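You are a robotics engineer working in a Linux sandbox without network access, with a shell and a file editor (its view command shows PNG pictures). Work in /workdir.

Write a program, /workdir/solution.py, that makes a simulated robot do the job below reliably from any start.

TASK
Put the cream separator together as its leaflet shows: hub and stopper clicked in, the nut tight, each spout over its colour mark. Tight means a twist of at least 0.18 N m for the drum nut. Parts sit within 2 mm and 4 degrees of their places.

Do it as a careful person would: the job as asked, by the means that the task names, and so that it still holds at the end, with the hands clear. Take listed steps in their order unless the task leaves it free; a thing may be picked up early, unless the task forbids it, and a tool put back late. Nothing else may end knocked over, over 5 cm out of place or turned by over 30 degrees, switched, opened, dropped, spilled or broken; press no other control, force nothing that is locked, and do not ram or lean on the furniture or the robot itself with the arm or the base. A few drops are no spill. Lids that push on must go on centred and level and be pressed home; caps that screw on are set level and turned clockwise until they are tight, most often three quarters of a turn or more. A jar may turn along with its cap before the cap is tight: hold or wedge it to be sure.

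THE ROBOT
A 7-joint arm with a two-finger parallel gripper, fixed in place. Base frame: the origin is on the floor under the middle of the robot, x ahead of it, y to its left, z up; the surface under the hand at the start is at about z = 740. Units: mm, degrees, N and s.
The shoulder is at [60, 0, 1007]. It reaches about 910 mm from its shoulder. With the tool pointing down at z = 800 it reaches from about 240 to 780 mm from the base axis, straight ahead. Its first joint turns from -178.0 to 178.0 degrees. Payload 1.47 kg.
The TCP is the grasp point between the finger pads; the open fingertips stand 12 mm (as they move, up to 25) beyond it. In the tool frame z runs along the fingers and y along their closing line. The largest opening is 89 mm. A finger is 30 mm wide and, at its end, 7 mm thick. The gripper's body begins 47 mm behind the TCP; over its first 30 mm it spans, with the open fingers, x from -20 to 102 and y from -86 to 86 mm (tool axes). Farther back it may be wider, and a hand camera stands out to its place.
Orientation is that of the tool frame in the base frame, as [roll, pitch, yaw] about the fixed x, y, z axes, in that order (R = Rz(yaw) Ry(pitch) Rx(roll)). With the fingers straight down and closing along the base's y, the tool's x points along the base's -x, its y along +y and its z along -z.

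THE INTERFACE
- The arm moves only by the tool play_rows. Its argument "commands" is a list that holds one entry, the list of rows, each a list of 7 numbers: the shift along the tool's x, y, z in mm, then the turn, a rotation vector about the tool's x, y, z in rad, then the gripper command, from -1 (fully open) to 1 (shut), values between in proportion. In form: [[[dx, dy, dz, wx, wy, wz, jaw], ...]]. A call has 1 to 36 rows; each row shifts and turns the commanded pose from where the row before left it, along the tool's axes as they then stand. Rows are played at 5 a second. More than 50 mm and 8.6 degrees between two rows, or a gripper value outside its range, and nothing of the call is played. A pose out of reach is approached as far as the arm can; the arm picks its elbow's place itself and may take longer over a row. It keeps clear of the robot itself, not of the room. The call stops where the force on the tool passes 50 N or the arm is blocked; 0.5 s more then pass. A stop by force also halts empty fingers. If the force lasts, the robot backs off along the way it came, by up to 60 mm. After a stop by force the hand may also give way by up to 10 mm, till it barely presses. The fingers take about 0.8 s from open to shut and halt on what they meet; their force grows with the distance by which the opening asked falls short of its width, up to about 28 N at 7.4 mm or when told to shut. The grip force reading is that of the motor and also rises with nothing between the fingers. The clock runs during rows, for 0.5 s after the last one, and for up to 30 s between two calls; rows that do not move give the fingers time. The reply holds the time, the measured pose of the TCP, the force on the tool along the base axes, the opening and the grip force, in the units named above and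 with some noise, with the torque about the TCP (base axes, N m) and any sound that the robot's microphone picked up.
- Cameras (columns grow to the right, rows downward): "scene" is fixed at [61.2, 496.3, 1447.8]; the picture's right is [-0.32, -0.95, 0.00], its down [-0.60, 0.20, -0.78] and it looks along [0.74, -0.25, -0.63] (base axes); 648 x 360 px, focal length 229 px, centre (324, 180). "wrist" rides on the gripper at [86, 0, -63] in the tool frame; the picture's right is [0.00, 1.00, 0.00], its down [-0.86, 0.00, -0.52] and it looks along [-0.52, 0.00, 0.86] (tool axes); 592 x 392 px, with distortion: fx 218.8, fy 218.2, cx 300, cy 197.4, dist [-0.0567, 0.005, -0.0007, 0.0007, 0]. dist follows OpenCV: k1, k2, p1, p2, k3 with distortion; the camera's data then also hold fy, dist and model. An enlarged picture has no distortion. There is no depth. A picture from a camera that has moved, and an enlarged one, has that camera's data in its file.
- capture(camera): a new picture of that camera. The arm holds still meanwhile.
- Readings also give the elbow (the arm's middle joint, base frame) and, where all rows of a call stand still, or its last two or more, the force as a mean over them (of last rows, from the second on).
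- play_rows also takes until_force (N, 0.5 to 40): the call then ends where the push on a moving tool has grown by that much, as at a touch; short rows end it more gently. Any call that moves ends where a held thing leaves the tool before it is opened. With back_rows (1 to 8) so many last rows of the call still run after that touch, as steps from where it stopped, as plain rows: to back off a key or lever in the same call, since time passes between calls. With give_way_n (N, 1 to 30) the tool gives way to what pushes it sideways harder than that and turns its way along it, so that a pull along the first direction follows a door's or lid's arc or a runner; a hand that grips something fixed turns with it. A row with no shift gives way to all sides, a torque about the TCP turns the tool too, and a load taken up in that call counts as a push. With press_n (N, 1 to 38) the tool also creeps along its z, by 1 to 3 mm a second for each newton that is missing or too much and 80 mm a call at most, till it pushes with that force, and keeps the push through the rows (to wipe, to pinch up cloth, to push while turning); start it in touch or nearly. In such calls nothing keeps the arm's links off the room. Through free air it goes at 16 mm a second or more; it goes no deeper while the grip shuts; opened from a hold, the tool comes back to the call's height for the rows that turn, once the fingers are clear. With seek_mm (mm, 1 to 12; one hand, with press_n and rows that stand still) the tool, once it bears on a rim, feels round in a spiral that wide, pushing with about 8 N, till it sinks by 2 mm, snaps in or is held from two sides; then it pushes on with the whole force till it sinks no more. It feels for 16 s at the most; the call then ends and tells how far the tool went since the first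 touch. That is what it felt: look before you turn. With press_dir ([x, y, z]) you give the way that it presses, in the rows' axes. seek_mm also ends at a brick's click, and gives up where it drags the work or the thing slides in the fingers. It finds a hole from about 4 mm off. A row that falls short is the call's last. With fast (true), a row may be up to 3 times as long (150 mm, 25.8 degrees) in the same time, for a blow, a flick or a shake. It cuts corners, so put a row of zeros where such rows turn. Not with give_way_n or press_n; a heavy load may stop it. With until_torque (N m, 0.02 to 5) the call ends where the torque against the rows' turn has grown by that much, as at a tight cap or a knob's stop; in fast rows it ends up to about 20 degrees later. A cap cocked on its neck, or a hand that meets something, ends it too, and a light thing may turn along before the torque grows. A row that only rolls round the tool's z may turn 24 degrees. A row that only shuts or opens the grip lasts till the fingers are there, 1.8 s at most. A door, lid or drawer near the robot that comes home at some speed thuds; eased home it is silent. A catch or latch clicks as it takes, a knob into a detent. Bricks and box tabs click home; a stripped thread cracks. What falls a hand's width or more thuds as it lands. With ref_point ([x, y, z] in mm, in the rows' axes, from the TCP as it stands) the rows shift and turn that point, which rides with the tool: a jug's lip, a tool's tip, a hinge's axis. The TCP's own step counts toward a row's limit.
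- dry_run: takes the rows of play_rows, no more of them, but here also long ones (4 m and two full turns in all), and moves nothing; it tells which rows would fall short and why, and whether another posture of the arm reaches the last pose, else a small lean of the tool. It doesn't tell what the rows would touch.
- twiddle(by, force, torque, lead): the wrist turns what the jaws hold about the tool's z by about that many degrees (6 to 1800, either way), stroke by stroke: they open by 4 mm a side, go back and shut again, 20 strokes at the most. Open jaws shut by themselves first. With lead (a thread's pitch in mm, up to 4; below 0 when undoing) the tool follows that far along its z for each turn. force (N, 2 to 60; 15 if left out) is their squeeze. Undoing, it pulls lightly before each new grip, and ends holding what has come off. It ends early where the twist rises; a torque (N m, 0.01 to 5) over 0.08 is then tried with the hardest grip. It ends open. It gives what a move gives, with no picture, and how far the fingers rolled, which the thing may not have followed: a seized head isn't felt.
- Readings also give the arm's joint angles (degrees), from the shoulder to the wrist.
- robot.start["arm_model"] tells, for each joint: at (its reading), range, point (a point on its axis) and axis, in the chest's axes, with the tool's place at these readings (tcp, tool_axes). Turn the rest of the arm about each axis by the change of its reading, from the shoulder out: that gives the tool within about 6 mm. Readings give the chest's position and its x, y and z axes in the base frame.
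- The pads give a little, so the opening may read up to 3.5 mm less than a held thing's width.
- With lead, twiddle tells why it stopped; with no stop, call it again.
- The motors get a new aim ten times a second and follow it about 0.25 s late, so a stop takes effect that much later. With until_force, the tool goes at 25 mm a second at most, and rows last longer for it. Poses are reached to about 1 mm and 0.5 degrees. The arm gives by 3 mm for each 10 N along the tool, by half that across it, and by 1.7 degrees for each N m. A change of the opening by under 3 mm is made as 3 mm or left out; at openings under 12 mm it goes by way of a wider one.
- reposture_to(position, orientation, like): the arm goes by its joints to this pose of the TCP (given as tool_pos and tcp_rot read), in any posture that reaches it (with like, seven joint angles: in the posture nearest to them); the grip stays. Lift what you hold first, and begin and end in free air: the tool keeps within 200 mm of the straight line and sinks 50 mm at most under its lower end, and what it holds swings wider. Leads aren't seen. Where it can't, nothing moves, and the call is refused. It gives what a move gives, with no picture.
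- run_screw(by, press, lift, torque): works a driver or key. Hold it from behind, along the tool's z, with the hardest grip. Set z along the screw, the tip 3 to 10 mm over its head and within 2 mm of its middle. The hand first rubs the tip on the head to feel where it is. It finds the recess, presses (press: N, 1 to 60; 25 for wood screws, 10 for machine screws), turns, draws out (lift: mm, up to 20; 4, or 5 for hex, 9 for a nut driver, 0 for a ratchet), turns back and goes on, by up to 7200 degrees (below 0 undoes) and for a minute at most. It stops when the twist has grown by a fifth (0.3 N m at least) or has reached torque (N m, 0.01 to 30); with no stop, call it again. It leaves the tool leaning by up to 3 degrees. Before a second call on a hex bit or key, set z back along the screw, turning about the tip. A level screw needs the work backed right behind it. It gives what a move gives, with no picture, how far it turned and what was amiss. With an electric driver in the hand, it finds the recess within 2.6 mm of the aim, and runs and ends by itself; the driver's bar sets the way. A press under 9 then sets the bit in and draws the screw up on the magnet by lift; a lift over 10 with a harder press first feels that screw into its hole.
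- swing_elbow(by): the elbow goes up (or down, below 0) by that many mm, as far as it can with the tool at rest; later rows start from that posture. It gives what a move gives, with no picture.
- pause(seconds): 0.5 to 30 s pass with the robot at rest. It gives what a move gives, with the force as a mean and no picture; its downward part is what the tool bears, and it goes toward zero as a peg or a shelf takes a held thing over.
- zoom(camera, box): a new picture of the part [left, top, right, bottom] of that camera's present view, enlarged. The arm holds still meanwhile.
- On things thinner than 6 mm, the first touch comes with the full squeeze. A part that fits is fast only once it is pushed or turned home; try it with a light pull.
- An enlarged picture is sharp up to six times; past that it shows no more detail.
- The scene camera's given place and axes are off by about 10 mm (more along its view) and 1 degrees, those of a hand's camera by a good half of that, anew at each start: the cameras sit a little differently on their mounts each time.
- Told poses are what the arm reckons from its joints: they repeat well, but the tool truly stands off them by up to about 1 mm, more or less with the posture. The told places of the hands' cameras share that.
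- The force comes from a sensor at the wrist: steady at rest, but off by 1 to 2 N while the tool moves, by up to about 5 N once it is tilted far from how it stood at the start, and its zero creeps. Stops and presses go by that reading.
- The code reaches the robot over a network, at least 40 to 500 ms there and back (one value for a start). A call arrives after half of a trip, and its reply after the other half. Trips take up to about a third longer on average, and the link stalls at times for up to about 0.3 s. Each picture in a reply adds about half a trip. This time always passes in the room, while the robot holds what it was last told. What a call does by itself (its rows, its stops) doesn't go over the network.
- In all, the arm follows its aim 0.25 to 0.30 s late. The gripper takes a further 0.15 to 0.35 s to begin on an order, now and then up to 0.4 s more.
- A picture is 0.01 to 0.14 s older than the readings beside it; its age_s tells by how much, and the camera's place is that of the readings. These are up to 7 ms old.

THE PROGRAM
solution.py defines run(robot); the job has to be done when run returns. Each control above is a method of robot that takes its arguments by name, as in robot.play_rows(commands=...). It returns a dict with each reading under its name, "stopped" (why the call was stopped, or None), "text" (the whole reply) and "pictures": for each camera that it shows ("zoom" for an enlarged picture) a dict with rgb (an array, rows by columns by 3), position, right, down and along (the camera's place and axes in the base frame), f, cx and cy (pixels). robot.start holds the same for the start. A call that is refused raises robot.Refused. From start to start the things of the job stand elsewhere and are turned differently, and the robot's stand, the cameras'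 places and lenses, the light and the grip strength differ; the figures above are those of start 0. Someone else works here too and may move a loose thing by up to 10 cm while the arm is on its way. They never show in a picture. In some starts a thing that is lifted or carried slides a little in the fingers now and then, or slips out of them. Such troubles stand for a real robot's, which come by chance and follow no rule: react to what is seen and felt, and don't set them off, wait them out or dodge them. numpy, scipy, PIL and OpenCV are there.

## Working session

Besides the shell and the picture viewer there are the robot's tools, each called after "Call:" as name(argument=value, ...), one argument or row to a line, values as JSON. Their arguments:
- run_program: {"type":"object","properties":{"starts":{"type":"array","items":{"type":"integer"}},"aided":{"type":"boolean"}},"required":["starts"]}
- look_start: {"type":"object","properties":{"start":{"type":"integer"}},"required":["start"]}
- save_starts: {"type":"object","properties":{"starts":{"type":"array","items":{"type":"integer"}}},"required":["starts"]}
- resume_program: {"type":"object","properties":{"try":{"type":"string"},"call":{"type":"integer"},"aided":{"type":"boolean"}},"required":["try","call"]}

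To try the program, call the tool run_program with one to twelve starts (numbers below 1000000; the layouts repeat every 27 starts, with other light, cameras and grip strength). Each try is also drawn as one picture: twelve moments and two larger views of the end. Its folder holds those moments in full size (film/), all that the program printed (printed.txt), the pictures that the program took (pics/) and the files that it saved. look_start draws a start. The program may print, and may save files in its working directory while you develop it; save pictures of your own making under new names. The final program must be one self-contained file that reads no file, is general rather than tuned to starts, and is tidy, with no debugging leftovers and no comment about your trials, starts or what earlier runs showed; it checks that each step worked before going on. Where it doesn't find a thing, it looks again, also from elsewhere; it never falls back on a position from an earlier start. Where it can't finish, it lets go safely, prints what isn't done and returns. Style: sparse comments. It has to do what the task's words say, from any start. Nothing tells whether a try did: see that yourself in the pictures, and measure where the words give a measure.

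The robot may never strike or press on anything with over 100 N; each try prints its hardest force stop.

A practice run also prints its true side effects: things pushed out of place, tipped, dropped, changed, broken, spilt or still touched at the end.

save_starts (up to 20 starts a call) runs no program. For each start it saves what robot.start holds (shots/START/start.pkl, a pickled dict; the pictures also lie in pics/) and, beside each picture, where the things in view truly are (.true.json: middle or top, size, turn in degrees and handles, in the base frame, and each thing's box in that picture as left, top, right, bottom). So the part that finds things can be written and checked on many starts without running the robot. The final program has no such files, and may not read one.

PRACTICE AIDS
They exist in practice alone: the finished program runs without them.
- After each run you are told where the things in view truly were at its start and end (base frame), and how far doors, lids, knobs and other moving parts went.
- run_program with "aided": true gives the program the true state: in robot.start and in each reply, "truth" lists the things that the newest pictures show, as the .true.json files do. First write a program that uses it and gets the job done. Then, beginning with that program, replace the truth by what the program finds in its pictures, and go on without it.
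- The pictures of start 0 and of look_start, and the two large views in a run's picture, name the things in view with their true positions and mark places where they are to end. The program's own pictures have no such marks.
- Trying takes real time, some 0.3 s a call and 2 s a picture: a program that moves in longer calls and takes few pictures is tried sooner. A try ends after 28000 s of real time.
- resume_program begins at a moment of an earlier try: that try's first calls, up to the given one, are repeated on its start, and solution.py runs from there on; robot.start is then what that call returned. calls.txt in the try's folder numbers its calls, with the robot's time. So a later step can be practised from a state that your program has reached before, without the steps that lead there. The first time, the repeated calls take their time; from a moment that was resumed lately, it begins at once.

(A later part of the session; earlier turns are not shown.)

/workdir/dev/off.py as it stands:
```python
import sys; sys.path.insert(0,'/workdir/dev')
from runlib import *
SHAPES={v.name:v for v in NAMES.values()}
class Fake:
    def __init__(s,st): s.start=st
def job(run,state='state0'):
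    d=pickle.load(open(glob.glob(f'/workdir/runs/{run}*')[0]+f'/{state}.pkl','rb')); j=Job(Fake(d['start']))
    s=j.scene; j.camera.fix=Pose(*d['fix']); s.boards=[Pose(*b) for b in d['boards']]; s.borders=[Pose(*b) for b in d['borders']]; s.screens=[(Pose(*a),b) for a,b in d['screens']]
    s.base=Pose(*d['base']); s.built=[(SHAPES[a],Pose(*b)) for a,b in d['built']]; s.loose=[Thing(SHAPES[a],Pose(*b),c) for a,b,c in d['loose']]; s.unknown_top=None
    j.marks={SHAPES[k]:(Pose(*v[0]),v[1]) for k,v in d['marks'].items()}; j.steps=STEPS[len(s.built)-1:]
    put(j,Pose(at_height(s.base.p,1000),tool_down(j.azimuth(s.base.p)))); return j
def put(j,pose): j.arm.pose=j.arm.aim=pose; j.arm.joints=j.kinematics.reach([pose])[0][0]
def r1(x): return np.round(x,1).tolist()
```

```bash
cd /workdir; cat src/f_arm.py src/g_grips.py src/e_scene.py
```

```text
# ---------------------------------------------------------------- the arm

FULLY_OPEN = 88.8


class Kinematics:
    """The arm's joints, for telling beforehand which poses it reaches."""

    def __init__(self, start):
        model = start['arm_model']
        self.rest, self.limits = np.radians(model['at']), np.radians(model['range'])
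        self.points, self.axes = np.array(model['point']) + start['chest position'], unit(model['axis'])
        self.tool = reported_pose(start)
        self.cross = np.cross(np.eye(3)[None], self.axes[:, None])
        self.shoulder = self.points[0]

    def forward(self, q):
        R, t = np.tile(np.eye(3), (len(q), 1, 1)), np.zeros((len(q), 3))
        points, axes = [], []
        for point, axis, K, a in zip(self.points, self.axes, self.cross, (q - self.rest).T[..., None, None]):
            points.append(R @ point + t)
            axes.append(R @ axis)
            R = R @ (np.eye(3) + np.sin(a) * K + (1 - np.cos(a)) * (K @ K))
            t = points[-1] - R @ point
        return R @ self.tool.p + t, R @ self.tool.R, np.stack(points, 1), np.stack(axes, 1)

    def solve(self, p, R, q=None):
        """Joint angles for the poses, elbow up, and how ill each suits the arm (inf: out of reach)."""
        p, R = np.reshape(p, (-1, 3)), np.reshape(R, (-1, 3, 3))
        fresh = q is None
        if fresh:
            q = np.tile(np.radians([0., 10, 0, 100, 0, 80, 0]), (len(p), 1))
            q[:, 0] = np.radians(bearing(p - 240 * R[:, :, 2] - self.shoulder))
            q[:, 6] = q[:, 0] - np.arctan2(R[:, 1, 0] + R[:, 0, 1], R[:, 0, 0] - R[:, 1, 1])
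        q, free = np.array(q, float).reshape(-1, 7), [0, 1, 3, 4, 5, 6]
        for _ in range(24):
            now, axes_now, points, axes = self.forward(q)
            error = np.c_[p - now, 250 * rotvec(R @ axes_now.transpose(0, 2, 1))]
            J = np.concatenate([np.cross(axes, now[:, None] - points), 250 * axes], 2)[:, free]
            step = np.linalg.solve(J @ J.transpose(0, 2, 1) + 100 * np.eye(6), J @ error[..., None])[..., 0]
            q[:, free] += step * np.minimum(1, .4 / (np.abs(step).max(1, keepdims=True) + 1e-9))
            q[:, :6] = np.clip(q[:, :6], *self.limits[:6].T)
        if fresh:
            q[:, 6] = np.radians(wrap(np.degrees(q[:, 6])))
        a = np.degrees(q)
        strain = sum(np.maximum(x, 0) ** 2 for x in (
            (np.abs(a[:, 6]) - 135) / 22, (a[:, 3] - 128) / 14, (35 - a[:, 3]) / 15, (np.abs(a[:, 4]) - 70) / 30,
            (22 - a[:, 5]) / 12, (a[:, 5] - 125) / 20, (190 - norm((points[:, 4] - self.shoulder)[:, :2])) / 50))
        return q, np.where((norm(error) < 1) & (np.abs(a[:, 6]) < 168), strain, np.inf)

    def reach(self, poses):
        return self.solve([pose.p for pose in poses], [pose.R for pose in poses])

    def links(self, q):
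        return self.forward(q[None])[2][0]


class Arm:
    def __init__(self, robot):
        self.robot = robot
        self.kinematics = Kinematics(robot.start)
        self.jaw, self.clicks = -1., 0
        self.note(robot.start)

    def note(self, reply):
        self.pose, self.opening = reported_pose(reply), reply['grip_width']
        self.aim = self.pose
        self.joints = np.radians(reply['joint angles'])
        self.force = np.array(reply.get('mean force', reply['wrist_force']), float)
        self.twist = reply['wrist_torque'][2]
        self.stopped = reply['stopped']
        self.clicks += any(line.startswith('heard') and ('snap' in line or 'click' in line)
                           for line in reply['text'].splitlines())

    def rows(self, poses, step, degrees=8.):
        rows, here = [], self.aim
        for pose in poses:
            twist = rotvec(here.R.T @ pose.R)
            count = int(max(norm(pose.p - here.p) / step, np.degrees(norm(twist)) / degrees)) + 1
            for i in range(count):
                shift = (pose.p - here.p) @ here.R @ spin(twist * i / count) / count
                rows.append([*shift, *twist / count, self.jaw])
            here = pose
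        return rows

    def play(self, rows, **options):
        """Plays the rows; tells whether they ran to their end."""
        for i in range(0, len(rows), 36):
            part, aim = np.array(rows[i:i + 36], float), self.aim
            self.note(self.robot.play_rows(commands=[part.tolist()], **options))
            if self.stopped:
                break
            for row in part:
                aim = aim * Pose(row[:3], spin(row[3:6]))
            # Rows go on from the commanded pose, which the measured one only scatters about.
            off, twist = self.pose.p - aim.p, rotvec(self.pose.R @ aim.R.T)
            if norm(off) < 2.2 and np.degrees(norm(twist)) < 1:
                share = .3 * (np.abs(part[:, :3]).sum() > 2)
                self.aim = Pose(aim.p + share * off, spin(share * twist) @ aim.R)
        return not self.stopped

    def move(self, *poses, step=20.):
        return self.play(self.rows(poses, step))

    def shift(self, d):
        return self.move(self.aim.shifted(d), step=10.)

    def trim(self, pose):
        """The joints scatter a little at each move: steps on until they happen to stand very near the pose."""
        for _ in range(12):
            off = pose.p - self.pose.p
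            if norm(off[:2]) < .35 and abs(off[2]) < .8:
                break
            self.play([[*(.5 * off @ self.pose.R), 0, 0, 0, self.jaw]])

    def ease_off(self, direction, slowly, then):
        """Moves along a direction, slowly at first."""
        near, far = (self.aim.shifted(direction * d) for d in (slowly, then))
        self.play(self.rows([near], slowly / 4) + self.rows([far], 10.))

    def feel(self, *poses, force=3., step=2.):
        """Moves slowly until the tool meets something; tells whether it did."""
        return not self.play(self.rows(poses, step, 2.), until_force=force)

    def rest(self, rows=1, **options):
        self.play([[0, 0, 0, 0, 0, 0, self.jaw]] * rows, **options)

    def grip(self, opening):
        self.jaw = float(np.clip(1 - 2 * opening / FULLY_OPEN, -1, 1))
        for _ in range(3):
            self.rest()
            if not self.stopped:
                break

    def jump(self, pose, joints):
        angles = Rotation.from_matrix(pose.R).as_euler('xyz', degrees=True)
        try:
            self.note(self.robot.reposture_to(
                position=pose.p.tolist(), orientation=angles.tolist(), like=np.degrees(joints).tolist()))
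        except self.robot.Refused:
            return False
        return not self.stopped


# ---------------------------------------------------------------- ways to take a part

class Grip(NamedTuple):
    radius: float     # of the point between the pads
    height: float     # of that point over the part's base
    reaches: tuple    # how far the finger ends may go beyond that point
    width: float
    slack: float      # how much wider the fingers come in
    lean: float       # the most that the hand may lean about the closing line
    cost: float = 0.

    @property
    def opening(self):
        return self.width + self.slack

    @property
    def parting(self):
        """The opening at which the part is let go."""
        return 14. if self.shallow and self.radius else self.width + 8

    @property
    def shallow(self):
        """So low a rim that the fingers have to go right down to the surface."""
        return self.reaches[-1] <= 3


RIM = Grip(0, 2, (6, 4, 2), 50, 8, 12)
GRIPS = {
    HUB: [Grip(0, 52, (14, 9), 18, 16, 80), Grip(0, 68, (9,), 16, 16, 80, 1)],
    GASKET: [Grip(26.7, 3, (3,), 8.8, 7.2, 0)],
    DISC: [RIM],
    NECKED: [RIM, Grip(0, 22, (3.5,), 24.6, 10, 20, 2)],
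    HOOD: [Grip(0, 22, (15, 10), 62, 12, 40), Grip(0, 51, (5.5,), 35, 10, 20, 2)],
    NUT: [Grip(0, 9, (7, 5), 34, 10, 36)],
    SKIM: [Grip(55.2, 36, (20, 16, 12), 4.6, 16, 30)],
    CREAM: [Grip(55.2, 36, (20, 14), 4.6, 16, 30)],
    CHAMBER: [Grip(55.2, 26, (14,), 4.6, 16, 48)],
    FLOAT: [Grip(0, 12, (5,), 48, 10, 36)],
    BOWL: [Grip(0, 21, (9,), 21.6, 14, 16), Grip(77.8, 60, (11,), 4.5, 16, 36, 3)],
    STOPPER: [Grip(0, 60, (9, 6.5), 22, 12, 72)],
}


class Grasp(NamedTuple):
    grip: Grip
    tool: Pose        # in the part's frame
    cost: float


def grasps(thing):
    """All the ways to take the thing as it lies."""
    up = thing.pose.R[2]
    lying = abs(up[2]) < .6
    if not lying:
        up = UP * np.sign(up[2])
    found = []
    for grip in GRIPS[thing.shape]:
        if lying:
            turns = [bearing(up) + 90 + roll for roll in (0, -12, 12, -24, 24, -36, 36)]
            leans = [side * lean for lean in range(30, 151, 6) for side in (-1, 1)]
        else:
            turns = range(0, 360 if grip.radius else 180, 15)
            leans = [lean + 180 * (up[2] < 0) for lean in np.arange(-80, 81, 4) if abs(lean) <= grip.lean
                     and (abs(lean) < 10 or lean % 8 == 0 or abs(lean) > grip.lean - 4)]
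        for yaw, lean, flip, reach in product(turns, leans, (0, 180), grip.reaches):
            R = tool_down(yaw - 90, lean) @ turn(UP, flip)
            slope = np.arctan2(-R[:, 0] @ up, -R[:, 2] @ up)
            if abs(slope) > np.radians(62):
                continue
            sine, cosine = max(abs(np.sin(slope)), 1e-6), np.cos(slope)
            side = np.clip(15 - reach * (1 - .6 * cosine) / sine, 0, 10)
            depth = (reach - (15 - side) * sine) / cosine
            if grip.shallow:
                side, depth = 0, reach
            pad = np.array([np.sign(slope) * side, 0, finger_tip(grip.width) - depth])
            cost = grip.cost + (np.degrees(slope) / (40 if lying else .45 * grip.lean + 6)) ** 2
            cost += 1.5 * grip.reaches.index(reach) + (abs(R[:, 1] @ up) / .3) ** 2
            found.append(Grasp(grip, Pose(heading(yaw) * grip.radius + UP * grip.height - R @ pad, R), cost))
    return found


def cheapest(costs, extra):
    """The index with the least sum of cost and extra(index), working out few extras; None if all are infinite."""
    best, least = None, np.inf
    for i in np.argsort(costs):
        if costs[i] >= least:
            break
        total = costs[i] + extra(i)
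        if total < least:
            best, least = i, total
    return best, least


def crowding(gap, least, ample):
    return np.inf if gap < least else 8 * max(1 - (gap - least) / (ample - least), 0) ** 2


# ---------------------------------------------------------------- what is where

class Scene:
    def __init__(self, shoulder):
        self.shoulder = shoulder
        self.boards, self.borders, self.screens, self.loose = [], [], [], []
        self.base, self.built = None, [(HOUSING, Pose())]
        self.unknown_top = TABLE + 105

    @property
    def tower(self):
        return [Thing(shape, self.base * place) for shape, place in self.built] if self.base else []

    @property
    def pegs(self):
        return [Thing(PEG, board * Pose(p)) for board in self.boards[:1] for p in PEGS]

    @property
    def showing(self):
        """The parts of the tower that are not shut in by others."""
        shapes = {shape for shape, _ in self.built}
        hidden = {GASKET, DISC, NECKED} if HOOD in shapes else set()
        hidden |= {HUB, HOOD, NUT} if CHAMBER in shapes else set()
        hidden |= {FLOAT} if BOWL in shapes else set()
        return [(shape, place) for shape, place in self.built if shape not in hidden]

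    @property
    def ring(self):
        """The uppermost of the tower's wide parts."""
        return [(shape, place) for shape, place in self.built if shape.radius > 50][-1]

    @property
    def top(self):
        return max(place.p[2] + shape.height for shape, place in self.built)

    def others(self, but=None):
        standing = [Thing(shape, self.base * place) for shape, place in self.showing] if self.base else []
        return [thing for thing in self.loose + standing if thing is not but]

    def lay_out(self, boards, views):
        """Takes the boards' places and finds the leaflets behind them and the wall beside them."""
        self.boards = boards
        leaflet, wall = np.array([[(-330, 0, 0), (330, 200, 310)]]), np.array([[(-900, 0, 0), (900, 200, 900)]])
        self.borders = [find_border(board, 0, views) for board in boards] + [find_border(boards[1], -90, views)]
        self.screens = [(border * Pose(R=turn(X_AXIS, -25)), leaflet) for border in self.borders[:2]]
        self.screens.append((self.borders[2], wall))
        self.screens.append((Pose(self.shoulder), np.array([[(-80, -80, -300), (80, 80, 120)]])))

    def place_boards(self, views):
        groups = [(BOARDS[0], Pose()), *((PEG, Pose(p)) for p in PEGS)], [(BOARDS[1], Pose())]
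        for i, parts in enumerate(groups):
            pose, share = fit(parts, self.boards[i], views, 5., (6, 6, .02, .01, 2), self.others())
            if share > .2:
                self.boards[i] = pose

    def floors(self):
        table = np.array([[(-2000, -2000, 0), (2000, 2000, self.unknown_top or TABLE)]])
        return [(Pose(), table)] + [(pose, board.bars) for pose, board in zip(self.boards, BOARDS)]

    def on_table(self, points):
        left, right, side = (border.local(points) for border in self.borders)
        behind = np.where(np.abs(left[..., 0]) < np.abs(right[..., 0]), left[..., 1], right[..., 1]) > 10
        x, y, _ = np.moveaxis(self.boards[0].local(points), -1, 0)
        return ~behind & (side[..., 1] < 10) & (y > -230) & (x > -380)

    def level(self, points):
        """The height of the surface at each point."""
        level = np.full(points.shape[:-1], TABLE)
        for pose, board in zip(self.boards, BOARDS):
            p = pose.local(points)[..., :2]
            for low, high in board.bars:
                level[np.all((p > low[:2]) & (p < high[:2]), -1)] = MAT + high[2]
        return level

    def free_places(self, shape, R):
        """Flat places where the shape has room in that orientation, each with how much."""
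        left, right = self.boards
        spots = np.array([left((0, depth, 0)) * (1 - along) + right((0, depth, 0)) * along
                          for along, depth in product(np.linspace(-.2, 1.2, 41), range(-120, 181, 20))])
        foot = np.unique(np.round((shape.cloud - shape.middle) @ R.T * [1, 1, 0] / 8), axis=0) * 8
        under = spots[:, None] + foot + 5 * unit(foot)
        levels = self.level(under)
        flat = (np.ptp(levels, axis=1) == 0) & (left.local(under)[..., 1].min(1) > -150)
        taken = cKDTree(np.vstack([thing.cloud for thing in self.others() + self.pegs])[:, :2])
        free = np.minimum(taken.query(under[flat, :, :2], distance_upper_bound=45)[0].min(1), 45)
        return [(Pose(at_height(spot - R @ shape.middle, level - shape.lowest(R)), R), gap)
                for spot, level, gap in zip(spots[flat], levels[flat, 0], free) if gap > 6]


class Room:
    """Tells how far the hand, and what it holds, would keep from everything else."""

    def __init__(self, scene, but=None):
        self.points = np.vstack([t.cloud for t in scene.others(but) + scene.pegs] + [np.zeros((0, 3))])
        self.floors, self.screens = scene.floors(), scene.screens

    @staticmethod
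    def nearest(points, pose, boxes, far=60):
        p = pose.local(points)
        p = p[np.all((p > boxes[:, 0].min(0) - far) & (p < boxes[:, 1].max(0) + far), 1)]
        return box_distance(p, boxes).min(initial=far)

    def clearance(self, points):
        return min(height_over(pose.local(points), boxes).min() for pose, boxes in self.floors)

    def gaps(self, tool, opening, held=None, links=None):
        """The gap to things and the gap to the surfaces beneath."""
        boxes = hand_boxes(opening)
        tips = [(x, side * (opening / 2 + y), finger_tip(opening))
                for x, y, side in product(range(-10, 11, 5), (0, 7), (-1, 1))]
        outline = tool(np.vstack([corners(boxes).reshape(-1, 3), tips]))
        gap = self.nearest(self.points, tool, boxes)
        if held:
            outline = np.vstack([outline, (tool * held.pose)(held.shape.cloud[::3])])
            gap = min(gap, self.nearest(self.points, tool * held.pose, held.shape.bounds))
        if links is not None:
            forearm = np.vstack([np.linspace(links[3], links[5], 7), links[6]])
            tall = self.points[self.points[:, 2] > forearm[:, 2].min() - 130][::4]
            gap = min(gap, norm(tall[:, None] - forearm).min(initial=200) - 65, forearm[:, 2].min() - MAT - 65,
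                      *(self.nearest(forearm, *screen, 130) - 60 for screen in self.screens[:3]))
        gap = min([gap] + [self.nearest(outline, *screen) - 3 for screen in self.screens])
        return gap, self.clearance(outline)
```

```bash
cd /workdir; cat src/d_detect.py; cat dev/wrap.py; cat /tmp/tw.py; cat dev/drift.py
```

```text
# ---------------------------------------------------------------- finding things

class Thing:
    def __init__(self, shape, pose, score=0., views=()):
        self.shape, self.pose, self.score, self.views = shape, pose, score, list(views)

    @property
    def middle(self):
        return self.pose(self.shape.middle)

    @property
    def cloud(self):
        return self.pose(self.shape.cloud)

    def __iter__(self):
        return iter((self.shape, self.pose))

    def overlaps(self, other):
        """Whether the two would take up the same room, or one would be a detail of the other."""
        small, big = sorted((self, other), key=lambda t: t.shape.extent)
        if norm(small.middle - big.middle) > small.shape.extent + big.shape.extent + 50:
            return False
        if GASKET in (small.shape, big.shape) and {small.shape, big.shape} & {DISC, NECKED, NUT}:
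            return False
        p = big.pose.local(small.cloud)
        inside = norm(p[:, :2]) < big.shape.girth[np.clip(p[:, 2], 0, big.shape.height).astype(int)] - 1
        if big.shape.has_chute:
            inside |= (np.abs(p[:, 0] - 85) < 28) & (np.abs(p[:, 1]) < 10)
        return np.mean(inside & (p[:, 2] > -6) & (p[:, 2] < big.shape.height + 6)) > .2


def level_grid(centre, reach, step=4.):
    x = np.arange(-reach, reach + step, step)
    return np.stack([*np.meshgrid(x, x), np.zeros((len(x), len(x)))], -1) + centre


def colour_share(colour, views, points, blur=1):
    """For points on a grid, the share of the views that show the colour there."""
    uvs = [v.project(points) for v in views]
    shown = sum(sample(v.colours[colour], uv) for v, uv in zip(views, uvs))
    seen = sum(sample(v.clear, uv) for v, uv in zip(views, uvs))
    return cv2.blur(shown, (blur, blur)) / (cv2.blur(seen, (blur, blur)) + .1)


def guesses(shape, views, grid, rests, count, allowed=True):
    """The likeliest rough poses of a shape that rests at about the grid's level."""
    size = int(shape.extent / norm(grid[0, 1] - grid[0, 0])) * 2 + 1
    share = colour_share(shape.colour, views, grid + UP * min(shape.height / 2, shape.radius), size)
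    spots = grid[allowed & (share > (.06 if shape is GASKET else .14))]
    near = [sample(v.clear, v.project(spots)) > 0 for v in views]
    if shape.radius > 40:
        near = [v.shows(spots + UP * shape.height) | n for v, n in zip(views, near)]
    rows = []
    for tilt in rests if len(spots) else ():
        for yaw in range(0, 360, 15) if tilt % 180 else (0,):
            R = turn(UP, yaw) @ turn(Y_AXIS, tilt)
            for lift in (0,) if tilt % 180 else (-4, 4, 12):
                middles = spots + UP * (lift + shape.middle @ R[2] - shape.lowest(R))
                total = np.zeros((3, len(spots)))
                for view, some in zip(views, near):
                    if some.any():
                        total[:, some] += view.likeness(shape, R[:, 2], middles[some])
                score = np.maximum(total[0], 0) * (total[1] + .1 * total[2]) / (total[2] + .4) ** 2
                rows += [(score[i], middles[i], R) for i in np.argsort(-score)[:40 * count]]
    found = []
    for score, middle, R in sorted(rows, key=lambda row: -row[0]):
        if found and (len(found) == count or score < .25 * found[0].score):
            break
        if all(norm(middle - t.middle) > .6 * shape.extent or angle(R[:, 2], t.pose.axis) > 50 for t in found):
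            found.append(Thing(shape, Pose(middle - R @ shape.middle, R), score))
    return found


def judge(shape, pose, views, others=(), reach=4., slack=(15, 15, 8, 25), frame=np.eye(3)):
    """The shape fitted to the views, scored by edges and colour."""
    pose, share = fit([(shape, Pose())], pose, views, reach, (*slack, .02), others, frame)
    tint = np.concatenate([v.tint(shape, pose, others) for v in views])
    return Thing(shape, pose, share * ramp(tint.sum() / (len(tint) + 1), -.15, .55), views)


def best_of(things):
    return max(things, key=lambda thing: thing.score)


def polish(shape, pose, views, others, slack, frame=np.eye(3), tries=30):
    """Fits from many starts near the pose, since neighbouring edges are easily taken for one another."""
    random = np.random.default_rng(0)
    best = judge(shape, pose, views, others, 2.5, slack, frame)
    ray = frame @ (unit(pose(shape.middle) - views[0].pose.p) @ frame * np.minimum(np.array(slack[:3]) / 3, 1))
    for i in range(3 * tries):
        if i >= tries and best.score > .62:
            break
        start, size = (best.pose, .5) if i % 2 else (pose, 1.)
        x = size * random.normal(size=6)
        start = start.shifted(frame @ (x[:3] * slack[:3] / 3) + 5 * x[3] * ray)
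        start = start.turned(spin(start.R[:, :2] @ np.radians(.6 * slack[3] * x[4:])), start(shape.middle))
        best = max(best, judge(shape, start, views, others, 2.5 * size, slack, frame),
                   key=lambda thing: thing.score - .008 * norm(thing.middle - pose(shape.middle)))
    return best


def aim_chute(thing, views, others=(), span=12.):
    """Turns a spout about its axis to where its chute shows; tells whether it does show."""
    step = max(span / 45, .5)

    def evidence(pose):
        rows = [v.misfit(thing.shape, pose, 1.2 * step, others) for v in views]
        edges = sum(np.sum((w * c * robust(e, 2 * step))[norm(pose.local(p)[:, :2]) > 60]) for p, _, e, w, c in rows)
        bed = pose([(x, y, 14) for x in range(62, 110, 6) for y in (-7, 0, 7)])
        tint = np.concatenate([sample(v.colours[thing.shape.colour], v.project(bed[v.shows(bed)])) for v in views])
        return edges * tint.sum() / (len(tint) + 1)

    poses = [thing.pose * Pose(R=turn(UP, a)) for a in np.arange(-span, span + step, step)]
    scores = np.convolve([evidence(pose) for pose in poses], [.25, .5, .25], 'same')
    if scores.max() < 5:
        return False
    thing.pose = poses[np.argmax(scores)]
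    return step == .5 or aim_chute(thing, views, others)


def settle(thing, views, others=(), levels=(TABLE, MAT, MAT + 8), tries=0):
    """Fits a thing as standing on one of the levels, and as leaning any way; keeps the best."""
    shape, pose = thing
    poses = [pose] + [pose.turned(turn(heading(a), 16), thing.middle) for a in range(0, 360, 72)]
    leaning = best_of([judge(shape, start, views, others) for start in poses])
    fits = [leaning, polish(shape, leaning.pose, views, others, (6, 6, 6, 8), tries=tries)] if tries else [leaning]
    for z in levels if leaning.pose.tilt < 25 else ():
        for start in (thing, leaning):
            upright = Pose(at_height(start.middle, z), swing(start.pose.axis, UP) @ start.pose.R)
            fits.append(judge(shape, upright, views, others, slack=(15, 15, .05, .03)))
            fits[-1].score *= 1.07
    best = best_of(fits)
    best.pose = Pose(best.pose.p, swing(pose.axis, best.pose.axis) @ pose.R)
    return best


def views_of(thing, views, most=3):
    """The views that show most of a thing."""
    worth = [v.shows(thing.cloud[::9]).mean() ** 2 * v.scale(thing.middle) for v in views]
    return [views[i] for i in np.argsort(worth)[::-1][:most] if worth[i] > .3 * max(worth)]


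def candidates(shape, count, views, grid, known, rests, allowed):
    for other in known:
        if other.shape is not GASKET:
            allowed = allowed & (norm((grid - other.middle)[..., :2]) > .8 * min(other.shape.radius, other.shape.extent / 1.5))
    for guess in guesses(shape, views, grid, rests, count, allowed):
        good = views_of(guess, views)
        if good and not any(guess.overlaps(t) for t in known):
            thing = settle(guess, good, known)
            if shape.has_chute:
                shown = aim_chute(thing, good, known, 180.)
                thing = settle(thing, good, known)
                thing.score *= 1 if shown else .6
            if min(abs(thing.pose.tilt - rest) for rest in rests) < 50:
                yield thing


def detect(shapes, views, grid, known=(), rests=None, allowed=True):
    """Finds the shapes (one entry for each thing sought) among the known things; the plain ones first."""
    found, left = [], list(shapes)
    for least, more in ((.4, 3), (.27, 6)):
        things = [thing for shape in dict.fromkeys(left) for thing in candidates(
            shape, 2 * left.count(shape) + more, views, grid, [*known, *found], rests or shape.rests, allowed)]
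        for thing in sorted(things, key=lambda t: -t.score * t.shape.extent ** .3):
            if thing.shape in left and thing.score > least and not any(thing.overlaps(t) for t in (*known, *found)):
                found.append(thing)
                left.remove(thing.shape)
    return found


def find_boards(views, shoulder):
    """The two green boards, left one first, each with its y axis pointing away from the robot."""
    grid = level_grid(at_height(shoulder, MAT), 950, 3.)
    mask = cv2.morphologyEx(np.uint8(colour_share('green', views, grid) > .42), cv2.MORPH_OPEN, np.ones((4, 4)))
    count, labels = cv2.connectedComponents(cv2.morphologyEx(mask, cv2.MORPH_CLOSE, np.ones((13, 13))))
    boards = []
    for label in range(1, count):
        centre, size, yaw = cv2.minAreaRect(np.float32(grid[labels == label][:, :2]))
        if 285 < min(size) and max(size) < 370:
            boards.append((at_height(centre, MAT), yaw))
    if len(boards) != 2:
        return []
    boards.sort(key=lambda board: -bearing(board[0] - shoulder))
    along = bearing(boards[1][0] - boards[0][0])
    return [Pose(p, turn(UP, along + (yaw - along + 45) % 90 - 45)) for p, yaw in boards]


def find_border(board, side, views):
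    """Where the table's wood ends on one side of a board, as a frame whose y axis points beyond."""
    strip = np.c_[np.arange(-200, 201, 8.), np.zeros(51), np.full(51, TABLE - MAT)]
    lines = [board * Pose(R=turn(UP, side + yaw)) * Pose((0, y, 0))
             for y in range(185, 400, 3) for yaw in np.arange(-14, 14.1, 1.5)]
    before, beyond = (np.array([line(strip + [0, y, 0]) for line in lines]) for y in (-5, 5))
    score = sum(sample(v.colours['warm'], v.project(before)) * sample(v.colours['grey'], v.project(beyond))
                for v in views)
    return lines[int(np.argmax(np.minimum(score, 2).sum(1)))].shifted(UP * (TABLE - MAT))


def find_mark(colour, base, views, others):
    """The bearing of the triangle of that colour on the housing's side, or None."""
    bearings, z = np.arange(0, 360, .25), np.arange(28., 70.)[:, None]
    out = heading(bearings)
    points = base.p + out * np.interp(z, (10, 81), (76, 57.2))[..., None] + UP * z[..., None]
    off = np.abs(wrap(bearings))
    half = np.where(z < 42, 18.5, .54 * (66.5 - z))
    inside, around, tip = off < half, (off >= half) & (off < np.maximum(half, 0) + 7), (off < half - 1) & (z > 44)

    def over(mask, values):
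        spectrum = np.sum(np.fft.rfft(mask) * np.fft.rfft(values), 0)
        return np.fft.irfft(spectrum) / mask.sum()

    score = np.zeros(len(bearings))
    for view in views:
        seen = view.shows(points.reshape(-1, 3), others).reshape(points.shape[:2])
        seen &= np.sum(unit(view.pose.p - points) * (out + .24 * UP), -1) > .25
        red, own = (sample(view.colours[name], view.project(points)) for name in ('red', colour))
        contrast = over(around, red * seen) + over(inside, (1 - red) * seen) - 1
        score = np.maximum(score, contrast * (over(tip, own * seen) > .4))
    peak = bearings[np.argmax(score)]
    top = np.maximum(score - score.max() + .05, 0) * (np.abs(wrap(bearings - peak)) < 5)
    return peak + top @ wrap(bearings - peak) / top.sum() if score.max() > .55 else None


def calibrate(camera, sightings):
    """Corrects the camera's place from sightings (view, housing's top in the camera's frame) of the housing."""
    def errors(x):
        fix, rows = Pose(x[:3], spin(x[3:6] / 200)), []
        for view, seen in sightings:
            d, ray = (view.told * fix).local(x[6:] + UP * 90) - seen, unit(seen)
            rows.append(d - .75 * ray * (ray @ d))
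        return np.r_[np.ravel(rows), x[:6] * .03, (x[8] - TABLE) * .5]

    view, seen = sightings[-1]
    x = least_squares(errors, np.r_[np.zeros(6), at_height(view.pose(seen), TABLE)], loss='cauchy', f_scale=.6).x
    camera.fix = Pose(x[:3], spin(x[3:6] / 200))
    return x[6:], norm(errors(x)[:-7].reshape(-1, 3))


def refine_camera(camera, views, base):
    """Corrects the camera's place further by the housing's edges in all the views; returns the housing's place."""
    for reach in (3, 2, 1.2, .8, .6, .6):
        H, g = np.diag([.01] * 3 + [300] * 3 + [0, 0, .5]), np.zeros(9)
        for view in views:
            p, d, error, w, clarity = view.misfit(HOUSING, Pose(base), reach)
            eye, k = view.pose, w * clarity * robust(error, 1.2 * reach)
            J = np.c_[-d @ eye.R, -np.cross(p - eye.p, d) @ eye.R, d]
            k *= 30 / (k.sum() + 10)
            H, g = H + J.T @ (J * k[:, None]), g + J.T @ (k * error)
        x = np.linalg.solve(H, g)
        camera.fix, base = camera.fix * Pose(x[:3], spin(x[3:6])), base + x[6:]
    return base


# ================= development wrapper (not part of the final program)
import pickle, time, traceback
NAMES={'separator housing':HOUSING,'rubber gasket':GASKET,'cone disc':DISC,'long necked disc':NECKED,'drum hood':HOOD,'skim milk spout':SKIM,'cream spout':CREAM,'float chamber':CHAMBER,'hollow float':FLOAT,'milk bowl':BOWL,'drum nut':NUT,'drum hub':HUB,'milk stopper':STOPPER}
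class DEV: t0=time.time(); truth=[]; time=0; n=0; job=None; pics=[]
import builtins
def log(*a):
    with open('log.txt','a') as f: builtins.print('[%4.0f|%3d]'%(DEV.time,DEV.n),*a,file=f)
def print(*a):
    log('!!',*a)
    if not a[0].startswith(('Trying','Laying')): builtins.print(a[0][:90])
def r1(x): return np.round(x,1).tolist()
class Spy:
    def __init__(s,robot): s._r=robot
    def __getattr__(s,k):
        f=getattr(s._r,k)
        if k in('start','Refused'): return f
        def g(**kw):
            d=f(**kw); DEV.n+=1
            if d.get('truth') and k=='zoom': DEV.truth=d['truth']
            DEV.time=d.get('time_s',DEV.time)
            extra=[l for l in d['text'].split('\n') if l.startswith(('heard','fingers rolled','strokes'))]
            if extra or (d.get('stopped') and not('until_force' in kw and 'changed by as much' in d['stopped'])): log('     .',k,DEV.n,(d.get('stopped') or '')[:70],extra,d.get('tool_pos'),'F',d.get('wrist_force'),'w',d.get('grip_width'))
            if k=='zoom': DEV.pics.append((DEV.n,d['pictures']['zoom'],DEV.job.arm.opening,d.get('truth')))
            return d
        return g
def terr(shape,pose):
    c=[]
    for t in DEV.truth:
        if NAMES.get(t['name']) is shape:
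            m=np.array(t['centre'])-(27.5*heading(t['yaw']-90) if shape.has_chute else 0); c.append((norm(pose(shape.middle)-m),pose(shape.middle)-m,t))
    if not c: return 'no truth'
    _,d,t=min(c,key=lambda x:x[0])
    return 'err %s tilt %.1f/%d'%(r1(d),pose.tilt,t['tilt'])+(' yaw %.1f'%wrap(bearing(pose.R[:,0])-t['yaw']+90) if shape.has_chute else '')
def draw(view,items,name):
    im=np.ascontiguousarray(cv2.resize(np.clip(view.rgb,0,255).astype(np.uint8)[...,::-1],None,fx=1.5,fy=1.5,interpolation=cv2.INTER_CUBIC)); items=[tuple(i) for i in items]
    for k,(sh,po) in enumerate(items):
        p,uv,n,w=view.outline(sh,po,items[:k]+items[k+1:])
        for (u,v),ww in zip(uv,w): cv2.circle(im,(int(((u+.5)*1.5-.5)*16),int(((v+.5)*1.5-.5)*16)),16,(255,0,255) if ww>.55 else (255,255,0),-1,cv2.LINE_AA,4)
    cv2.imwrite('o%03d_%s.jpg'%(DEV.n,name.replace(' ','_')),im)
def hook(name,cls=Job):
    def deco(after):
        f=getattr(cls,name)
        def g(self,*a,**k):
            r=f(self,*a,**k)
            try: after(self,r,*a,**k)
            except Exception: log(traceback.format_exc())
            return r
        setattr(cls,name,g)
    return deco
@hook('align_camera')
def _(j,r,*a): log('camera',r1(j.camera.fix.p),r1(np.degrees(rotvec(j.camera.fix.R))),'base',r1(j.scene.base.p),terr(HOUSING,j.scene.base))
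@hook('survey')
def _(j,views,*a):
    T={}
    for n,p,w,tr in DEV.pics[-len(views):]:
        for t in tr or []: T[t['name'],tuple(t['centre'])]=t
    DEV.truth=list(T.values())
    log('survey; boards',[(r1(b.p[:2]),r1(bearing(b.R[:,0]))) for b in j.scene.boards],'screens',[r1(b.local(s[0].p)[:2]) for b,s in zip(j.scene.boards+j.scene.boards[1:],j.scene.screens)])
    save(j,'state0.pkl')
    for t in j.scene.loose: log('   ',t.shape.name,r1(t.middle),'%.2f'%t.score,terr(*t))
@hook('search')
def _(j,r,shapes,*a): log('search',[s.name for s in shapes],[(t.shape.name,r1(t.middle),'%.2f'%t.score,terr(*t)) for t in r])
@hook('plan')
def _(j,r,thing,seats=()):
    w,c=r
    if w is None: return log('  plan',thing.shape.name,None)
    T=thing.pose*w.tool; log('  plan',thing.shape.name,'cost %.1f'%c,'w',w.grip.width,'lean %.0f'%angle(w.tool.axis,-UP),'tool tilt %.0f'%angle(T.axis,-UP),r1(T.p),'q',np.degrees(j.kinematics.reach([T])[0][0]).round().astype(int).tolist())
_settle=settle
def settle(*a,**k):
    DEV.settled=_settle(*a,**k); return DEV.settled
_confirm=Job.confirm
def confirm(j,thing):
    try:
        r=_confirm(j,thing); log('  confirm',thing.shape.name,'moved %.1f'%r,'%.2f'%DEV.settled.score,terr(*thing)); draw(thing.views[0],[thing]+j.scene.others(thing)+j.scene.pegs,'see_'+thing.shape.name); return r
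    except Mishap:
        log('  confirm FAILED %.2f'%DEV.settled.score,terr(*DEV.settled)); draw(DEV.settled.views[0],[DEV.settled],'miss_'+thing.shape.name); raise
Job.confirm=confirm
@hook('close_on')
def _(j,r,thing,grip,tool): log('  gripped w',j.arm.opening,'short %.1f'%((tool.p-j.arm.pose.p)@tool.axis),'q',np.degrees(j.arm.joints).round().astype(int).tolist())
_polish=polish
def polish(*a,**k):
    DEV.best=_polish(*a,**k); return DEV.best
_sight=Job.sight_held
def sight_held(j,view):
    old=j.held.pose; r=_sight(j,view); sh,po=j.held
    log('  held %.2f'%DEV.best.score,'shift',r1(po(sh.middle)-old(sh.middle)),'turn %.1f'%angle(po.axis,old.axis),terr(sh,view.tool*po)); DEV.hv=view; return r
Job.sight_held=sight_held
DEV.moves=[]
for _n in('move','feel'):
    def _w(f,_n=_n):
        def g(arm,*poses,**k):
            a=arm.pose; r=f(arm,*poses,**k)
            if poses: DEV.moves.append((DEV.n,_n,a.p,a.R,poses[-1].p,poses[-1].R,arm.pose.p,arm.pose.R,arm.force,arm.stopped))
            return r
        return g
    setattr(Arm,_n,_w(getattr(Arm,_n)))
_fit=fit
def fit(*a,**k):
    DEV.fitted=_fit(*a,**k); return DEV.fitted
@hook('place_tower')
def _(j,r,views,*a,**k):
    log('  tower',r,'%.2f'%DEV.fitted[1],r1(j.scene.base.p),terr(HOUSING,j.scene.base))
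    if views: draw(views[-1],j.scene.others()+list(k.get('others',())),'tower')
@hook('lower')
def _(j,r,h,*a): log('  lowered',r,[r1(m[6]-j.goal(h).p) for m in DEV.moves if m[1]=='feel' and m[0]>DEV.sighted],'F',r1(j.arm.force),'w',j.arm.opening)
@hook('sight')
def _(j,r,*a): DEV.sighted=DEV.n
@hook('inspect')
def _(j,r,shape,h):
    t,ok=r; log('  inspect',ok,'%.2f'%t.score,r1(t.pose.p-j.scene.base.p-UP*h),terr(*t),'views',len(t.views)); draw(t.views[-1],[t],'inspect_'+shape.name)
@hook('gauge')
def _(j,r):
    s=j.scene; log('  gauge',terr(HOUSING,s.base)[:22],' '.join('%s %+.1f%+.1f'%(a.name[:7],*b.p[:2]) for a,b in s.showing if a in ROAMING))
@hook('pinch')
def _(j,r,*a): log('  pinch')
@hook('centre_gasket')
def _(j,r,*a): log('  pinched')
@hook('lay_down')
def _(j,r,*a): log('  laid',r1(j.scene.loose[-1].middle))
@hook('touch')
def _(j,r,pose,level): log('  touch',level,'%+.1f'%r)
@hook('mark')
def _(j,r,shape):
    h=[t for t in DEV.truth if t['name']=='separator housing']; log('  mark %.1f'%r,'rel %.1f'%wrap(r-h[0]['yaw']+90) if h else '')
@hook('holds_twist')
def _(j,r): log('  twist',r)
SHAPES={v.name:v for v in NAMES.values()}
def save(j,name=None):
    s=j.scene; P=lambda p:(p.p,p.R); st=j.start
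    pickle.dump(dict(start={k:v for k,v in st.items()},fix=P(j.camera.fix),boards=[P(b) for b in s.boards],borders=[P(b) for b in s.borders],screens=[(P(a),b) for a,b in s.screens],base=P(s.base),
        built=[(a.name,P(b)) for a,b in s.built],loose=[(t.shape.name,P(t.pose),t.score) for t in s.loose],marks={k.name:(P(v[0]),v[1]) for k,v in j.marks.items()}),open(name or 'state%d.pkl'%DEV.n,'wb'))
def restore(j,d):
    s=j.scene; j.camera.fix=Pose(*d['fix']); s.boards=[Pose(*b) for b in d['boards']]; s.borders=[Pose(*b) for b in d['borders']]; s.screens=[(Pose(*a),b) for a,b in d['screens']]
    s.base=Pose(*d['base']); s.built=[(SHAPES[a],Pose(*b)) for a,b in d['built']]; s.loose=[Thing(SHAPES[a],Pose(*b),c) for a,b,c in d['loose']]; s.unknown_top=None
    j.marks={SHAPES[k]:(Pose(*v[0]),v[1]) for k,v in d['marks'].items()}; j.steps=STEPS[len(s.built)-1:]
@hook('mount')
def _(j,r,shape,h): log('== MOUNTED',shape.name,h,'call',DEV.n); save(j)
_run=run
def run(robot):
    init=Job.__init__
    def init2(j,r):
        DEV.job=j
        if 'RESUME' in globals():
            now=r.start; d=pickle.load(open(RESUME if isinstance(RESUME,str) else RESUME[min(RESUME,key=lambda t:abs(t-now['time_s']))],'rb')); r.start=d['start']; init(j,r); j.arm.note(now); j.arm.jaw=max(-1.,1-2*j.arm.opening/88.8); restore(j,d); j.get_bearings=lambda:None
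            j.survey=lambda *a,**k:j.__dict__.pop('survey')
        else: init(j,r)
        j.start=r.start
        if 'tweak' in globals(): tweak(j)
    Job.__init__=init2
    try: _run(Spy(robot))
    except Exception: log(traceback.format_exc()); builtins.print('CRASH')
    finally:
        Job.__init__=init
        j=DEV.job; pickle.dump(dict(moves=DEV.moves,pics=DEV.pics,start=j.start,fix=(j.camera.fix.p,j.camera.fix.R)),open('pics.pkl','wb')); log('end, real %.0f s'%(time.time()-DEV.t0))
RESUME={204:'/workdir/runs/038_start3/state0.pkl',174:'/workdir/runs/038_start20/state0.pkl'}
def tweak(j): j.steps=STEPS[10:]
from off import *
import sys
for name in sys.argv[1:]:
    r=Run(name); last=None; print(name); H=None
    for n in sorted(r.pics):
        tr=r.pics[n][2] or []; h=[t for t in tr if t['name']=='separator housing']
        if h: H=np.array(h[0]['centre'])
        if H is None: continue
        row={}
        for t in tr:
            sh=NAMES.get(t['name'])
            if sh in (HOOD,SKIM,CREAM,CHAMBER,FLOAT,BOWL,STOPPER):
                m=np.array(t['centre'],float)-(27.5*heading(t['yaw']-90) if sh.has_chute else 0); d=m-H
                z=dict(STEPS)[sh]+sh.height/2-50
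                if norm(d[:2])<12 and abs(d[2]-z)<8: row[sh.name[:7]]='%+.0f%+.0f%s'%(d[0],d[1],'/%+d'%round(d[2]-z) if abs(d[2]-z)>.6 else '')+('t%d'%t['tilt'] if t['tilt'] else '')
        if row and row!=last: print(' ',n,' '.join('%s %s'%kv for kv in row.items())); last=row
```

```bash
cd /workdir; dev/lg 042_start3 | cut -c1-200 | head -70; cat dev/off.py dev/runlib.py; cat /tmp/a.py
```

```text
[2] tower True 0.51 [421.8,379.6,739.1] err [0.8,-1.4,-0.8] tilt 0.0/0
[4] tower True 0.61 [421.5,379.4,739.1] err [0.5,-1.6,-0.8] tilt 0.0/0
[4] mark 275.1 rel -44.9
[4] plan skim milk spout cost 4.2 w 4.6 lean 4 tool tilt 4 [477.2,204.8,799.5]
[7] confirm skim milk spout moved 0.2 0.79 err [-0.2,-2.0,-0.0] tilt 0.0/0 yaw 1.0
[11] gripped w 4.5 short -0.3
[12] mark 275.1 rel -44.9
[14] held 0.54 shift [1.1,-1.0,-0.1] turn 0.4 err [0.5,-1.2,0.1] tilt 0.4/0 yaw 0.3
[14] tower True 0.44 [421.3,379.2,739.1] err [0.3,-1.8,-0.8] tilt 0.0/0
[16] held 0.68 shift [-0.1,0.1,0.2] turn 0.1 err [0.0,-1.1,-0.1] tilt 0.2/0 yaw 0.4
[16] tower True 0.35 [421.3,379.4,739.1] err [0.3,-1.6,-0.8] tilt 0.0/0
[18] held 0.68 shift [0.0,-0.1,-0.1] turn 0.1 err [0.5,-1.4,-0.5] tilt 0.2/0 yaw 0.9
[18] tower True 0.36 [421.6,379.5,739.1] err [0.6,-1.5,-0.8] tilt 0.0/0
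[20] lowered True [[0.4,0.2,0.6]] F [0.2,0.4,0.8] w 4.5
[23] tower True 0.43 [421.5,379.5,739.1] err [0.5,-1.5,-0.8] tilt 0.0/0
[23] inspect True 0.71 [-0.8,0.2,0.0] err [-0.3,-0.7,-0.9] tilt 0.0/0 yaw 1.1 views 1
[26] tower True 0.69 [421.7,379.2,739.1] err [0.7,-1.8,-0.8] tilt 0.0/0
[28] tower True 0.58 [422.2,378.9,739.1] err [1.2,-2.1,-0.8] tilt 0.0/0
[28] gauge err [0.9,-1.9,-0.8] skim mi -0.8+0.2
[47] pinch
[50] tower True 0.61 [422.2,377.9,739.1] err [1.2,-3.1,-0.8] tilt 0.0/0
[52] tower True 0.52 [422.8,377.5,739.1] err [1.8,-3.5,-0.8] tilt 0.0/0
[52] gauge err [1.7,-2.9,-0.8] skim mi -0.9-0.3
[59] pinch
[62] tower True 0.58 [423.0,378.8,739.1] err [2.0,-2.2,-0.8] tilt 0.0/0
[64] tower True 0.51 [424.0,378.3,739.1] err [3.0,-2.7,-0.8] tilt 0.0/0
[64] gauge err [1.8,-2.8,-0.8] skim mi -0.2-0.0
[64] == MOUNTED skim milk spout 90 call 64
[66] tower True 0.59 [422.6,378.6,739.1] err [1.6,-2.4,-0.8] tilt 0.0/0
[68] tower True 0.61 [422.6,378.3,739.1] err [1.6,-2.7,-0.8] tilt 0.0/0
[70] tower True 0.59 [423.0,378.5,739.1] err [2.0,-2.5,-0.8] tilt 0.0/0
[72] tower True 0.62 [422.4,378.1,739.1] err [1.4,-2.9,-0.8] tilt 0.0/0
[74] tower True 0.55 [423.2,378.2,739.1] err [2.2,-2.8,-0.8] tilt 0.0/0
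[76] tower True 0.65 [422.7,377.8,739.1] err [1.7,-3.2,-0.8] tilt 0.0/0
[79] tower True 0.58 [422.5,378.4,739.1] err [1.5,-2.6,-0.8] tilt 0.0/0
[81] tower True 0.58 [422.4,378.6,739.1] err [1.4,-2.4,-0.8] tilt 0.0/0
[81] !! Stopped: the mark for the cream spout was not found. Not put on: cream spout,float chamber,float,milk bowl,stopper.
[82] end,real 180 s
import sys; sys.path.insert(0,'/workdir/dev')
from runlib import *
SHAPES={v.name:v for v in NAMES.values()}
class Fake:
    def __init__(s,st): s.start=st
def job(run,state='state0'):
    d=pickle.load(open(glob.glob(f'/workdir/runs/{run}*')[0]+f'/{state}.pkl','rb')); j=Job(Fake(d['start']))
    s=j.scene; j.camera.fix=Pose(*d['fix']); s.boards=[Pose(*b) for b in d['boards']]; s.borders=[Pose(*b) for b in d['borders']]; s.screens=[(Pose(*a),b) for a,b in d['screens']]
    s.base=Pose(*d['base']); s.built=[(SHAPES[a],Pose(*b)) for a,b in d['built']]; s.loose=[Thing(SHAPES[a],Pose(*b),c) for a,b,c in d['loose']]; s.unknown_top=None
    j.marks={SHAPES[k]:(Pose(*v[0]),v[1]) for k,v in d['marks'].items()}; j.steps=STEPS[len(s.built)-1:]
    put(j,Pose(at_height(s.base.p,1000),tool_down(j.azimuth(s.base.p)))); return j
def put(j,pose): j.arm.pose=j.arm.aim=pose; j.arm.joints=j.kinematics.reach([pose])[0][0]
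def r1(x): return np.round(x,1).tolist()
import sys; sys.path.insert(0,'/workdir/dev')
from tools import *
NAMES={'separator housing':HOUSING,'rubber gasket':GASKET,'cone disc':DISC,'long necked disc':NECKED,'drum hood':HOOD,'skim milk spout':SKIM,'cream spout':CREAM,'float chamber':CHAMBER,'hollow float':FLOAT,'milk bowl':BOWL,'drum nut':NUT,'drum hub':HUB,'milk stopper':STOPPER}
class Run:
    def __init__(s,name):
        s.dir=glob.glob(f'/workdir/runs/{name}*')[0]; s.d=d=pickle.load(open(s.dir+'/pics.pkl','rb'))
        s.cam=Camera(d['start']); s.cam.fix=Pose(*d['fix']); s.pics={n:(p,w,t) for n,p,w,t in d['pics']}; s.cache={}
    def __getitem__(s,n):
        if n not in s.cache: s.cache[n]=View(s.pics[n][0],s.cam,s.pics[n][1])
        return s.cache[n]
    def truth(s,n,shape,near=None):
        c=[t for t in s.pics[n][2] or [] if NAMES.get(t['name']) is shape]
        if not c: return None
        if near is not None: c.sort(key=lambda t:norm(np.array(t['centre'])-near))
        t=c[0]; m=np.array(t['centre'],float)-(27.5*heading(t['yaw']-90) if shape.has_chute else 0)
        R=turn(UP,t['yaw']-90); return Thing(shape,Pose(m-R@shape.middle,R),t['tilt'])
def refine(build,x0,obs,slack=(5,5,5,3,3),rounds=4,prior=.05):
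    """obs: list of [view,pose,others]; build(x)->Shape"""
    x=np.array(x0,float)
    for it in range(rounds):
        sh=build(x); sc=[]
        for o in obs:
            o[1],s=fit([(sh,Pose())],o[1],[o[0]],2. if it==0 else 1.,slack,o[2] if len(o)>2 else ()); sc.append(s)
        H=np.eye(len(x))*prior; g=-prior*(x-x0)
        for o in obs:
            v,po=o[:2]; sh=build(x); p,d,e,w,c=v.misfit(sh,po,1.,o[2] if len(o)>2 else ()); k=w*c*robust(e,1.2); J=[]
            if len(p)<12: continue
            for i in range(len(x)):
                y=x.copy(); y[i]+=.02; s2=build(y); q=po(s2.edges(po.local(v.pose.p))[0]); j=np.argmin(norm(p[:,None]-q[None]),1); dd=q[j]-p
                J.append(np.where(norm(dd)<.1,np.sum(dd*d,1)/.02,0))
            J=np.array(J).T; A=np.c_[d,np.cross(p-po.p,d)]; AA=A.T@(A*k[:,None])+np.diag(np.r_[1/np.square(slack[:3]),1/np.radians([slack[3],slack[3],slack[4]])**2])*.1
            B=J.T@(A*k[:,None]); H+=J.T@(J*k[:,None])-B@np.linalg.solve(AA,B.T); g+=J.T@(k*e)-B@np.linalg.solve(AA,A.T@(k*e))
        x=x+np.linalg.solve(H,g); print(x.round(2),'sd',(.3/np.sqrt(np.diag(H))).round(2),'score %.3f'%np.mean(sc))
    return x
def refine_all(sh,obs,slack=(3,3,1.,2,1),rounds=4):
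    rs=sorted(set(sh.a[:,0])-{0}); zs=sorted(set(sh.a[:,1])-{0,sh.height}); x0=np.array(rs+zs)
    def build(x):
        R=dict(zip(rs,x[:len(rs)])); Z=dict(zip(zs,x[len(rs):]))
        return Shape(sh.name,sh.colour,[(R.get(r,r),Z.get(z,z)) for r,z in sh.a],sh.bars.tolist(),sh.bar_frame)
    import io,contextlib
    b=io.StringIO()
    with contextlib.redirect_stdout(b): x=refine(build,x0,obs,slack,rounds,prior=1.)
    L=b.getvalue().split('score '); print(sh.name,len(obs),L[1][:5],L[-1][:5],' '.join('%s%g%+.2f'%('r' if i<len(rs) else 'z',a,d) for i,(a,d) in enumerate(zip(x0,x-x0)) if abs(d)>.08))
    return build(x)
def joint(build,x0,views,reaches=(5,4,3,2,1.5,1,1),others=lambda v:[]):
    x=np.array(x0,float)
    for reach in reaches:
        items=build(x); alts=[]
        for i in range(len(x)):
            y=x.copy(); y[i]+=.01; alts.append(build(y))
        H=np.eye(len(x))*.02; g=np.zeros(len(x))
        for v in views:
            for k,(sh,po) in enumerate(items):
                p,d,e,w,c=v.misfit(sh,po,reach,items[:k]+items[k+1:]+others(v))
                if len(p)<3: continue
                kk=w*c*robust(e,reach*1.2); J=[]
                for alt in alts:
                    s2,p2=alt[k]; q=p2(s2.edges(p2.local(v.pose.p))[0]); dd=q[np.argmin(norm(p[:,None]-q[None]),1)]-p
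                    J.append(np.where(norm(dd)<.1,np.sum(dd*d,1)/.01,0))
                J=np.array(J).T; H+=J.T@(J*kk[:,None]); g+=J.T@(kk*e)
        x=x+np.linalg.solve(H,g)
    print(x.round(1).tolist(),'sd',(.5/np.sqrt(np.diag(H))).round(1).tolist()); return x
from off import *
r=Run('042'); j=job('038_start3'); b=j.scene.base; print(b.p)
SEAM=Shape('seam','grey',[(0,-5),(60,-5),(60,1),(0,1)])
for n in (26,28,50,52,62,64,66,68,70,72,74,76,79,81):
    v=r[n]; sk=r.truth(n,SKIM); sk.pose.p=b.p+UP*90
    s=judge(SKIM,sk.pose,[v],[(HOUSING,b)],2.5,(3,3,.02,.01))
    h0=judge(HOUSING,b,[v],[s],2.5,(2,2,.02,.01))
    out=[]
    for d in ((0,0,0),(1.5,-1.5,0)):
        h=judge(HOUSING,b.shifted(d),[v],[s,(SEAM,b.shifted(UP*96))],2.5,(2,2,.02,.01)); out.append(r1(h.pose.p-b.p)[:2])
    d=v.pose.p-b(( 0,0,60))
    print(n,'az %.0f slant %.0f'%(bearing(d),angle(d,UP)),'old',r1(h0.pose.p-b.p)[:2],'new',out,'%.2f'%h.score,'skim',r1(s.pose.p-b.p)[:2],'mark',find_mark('yellow',b,[v],[s]),find_mark('yellow',b.shifted((1.3,-1,0)),[v],[s]))
v=r[68]; ims=[np.uint8(np.dstack([v.colours[c] for c in ('blue','yellow','red')])*255),np.uint8(np.clip(v.rgb,0,255))[...,::-1]]
grid([cv2.resize(i[:200,100:400],None,fx=2,fy=2) for i in ims],2)
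```

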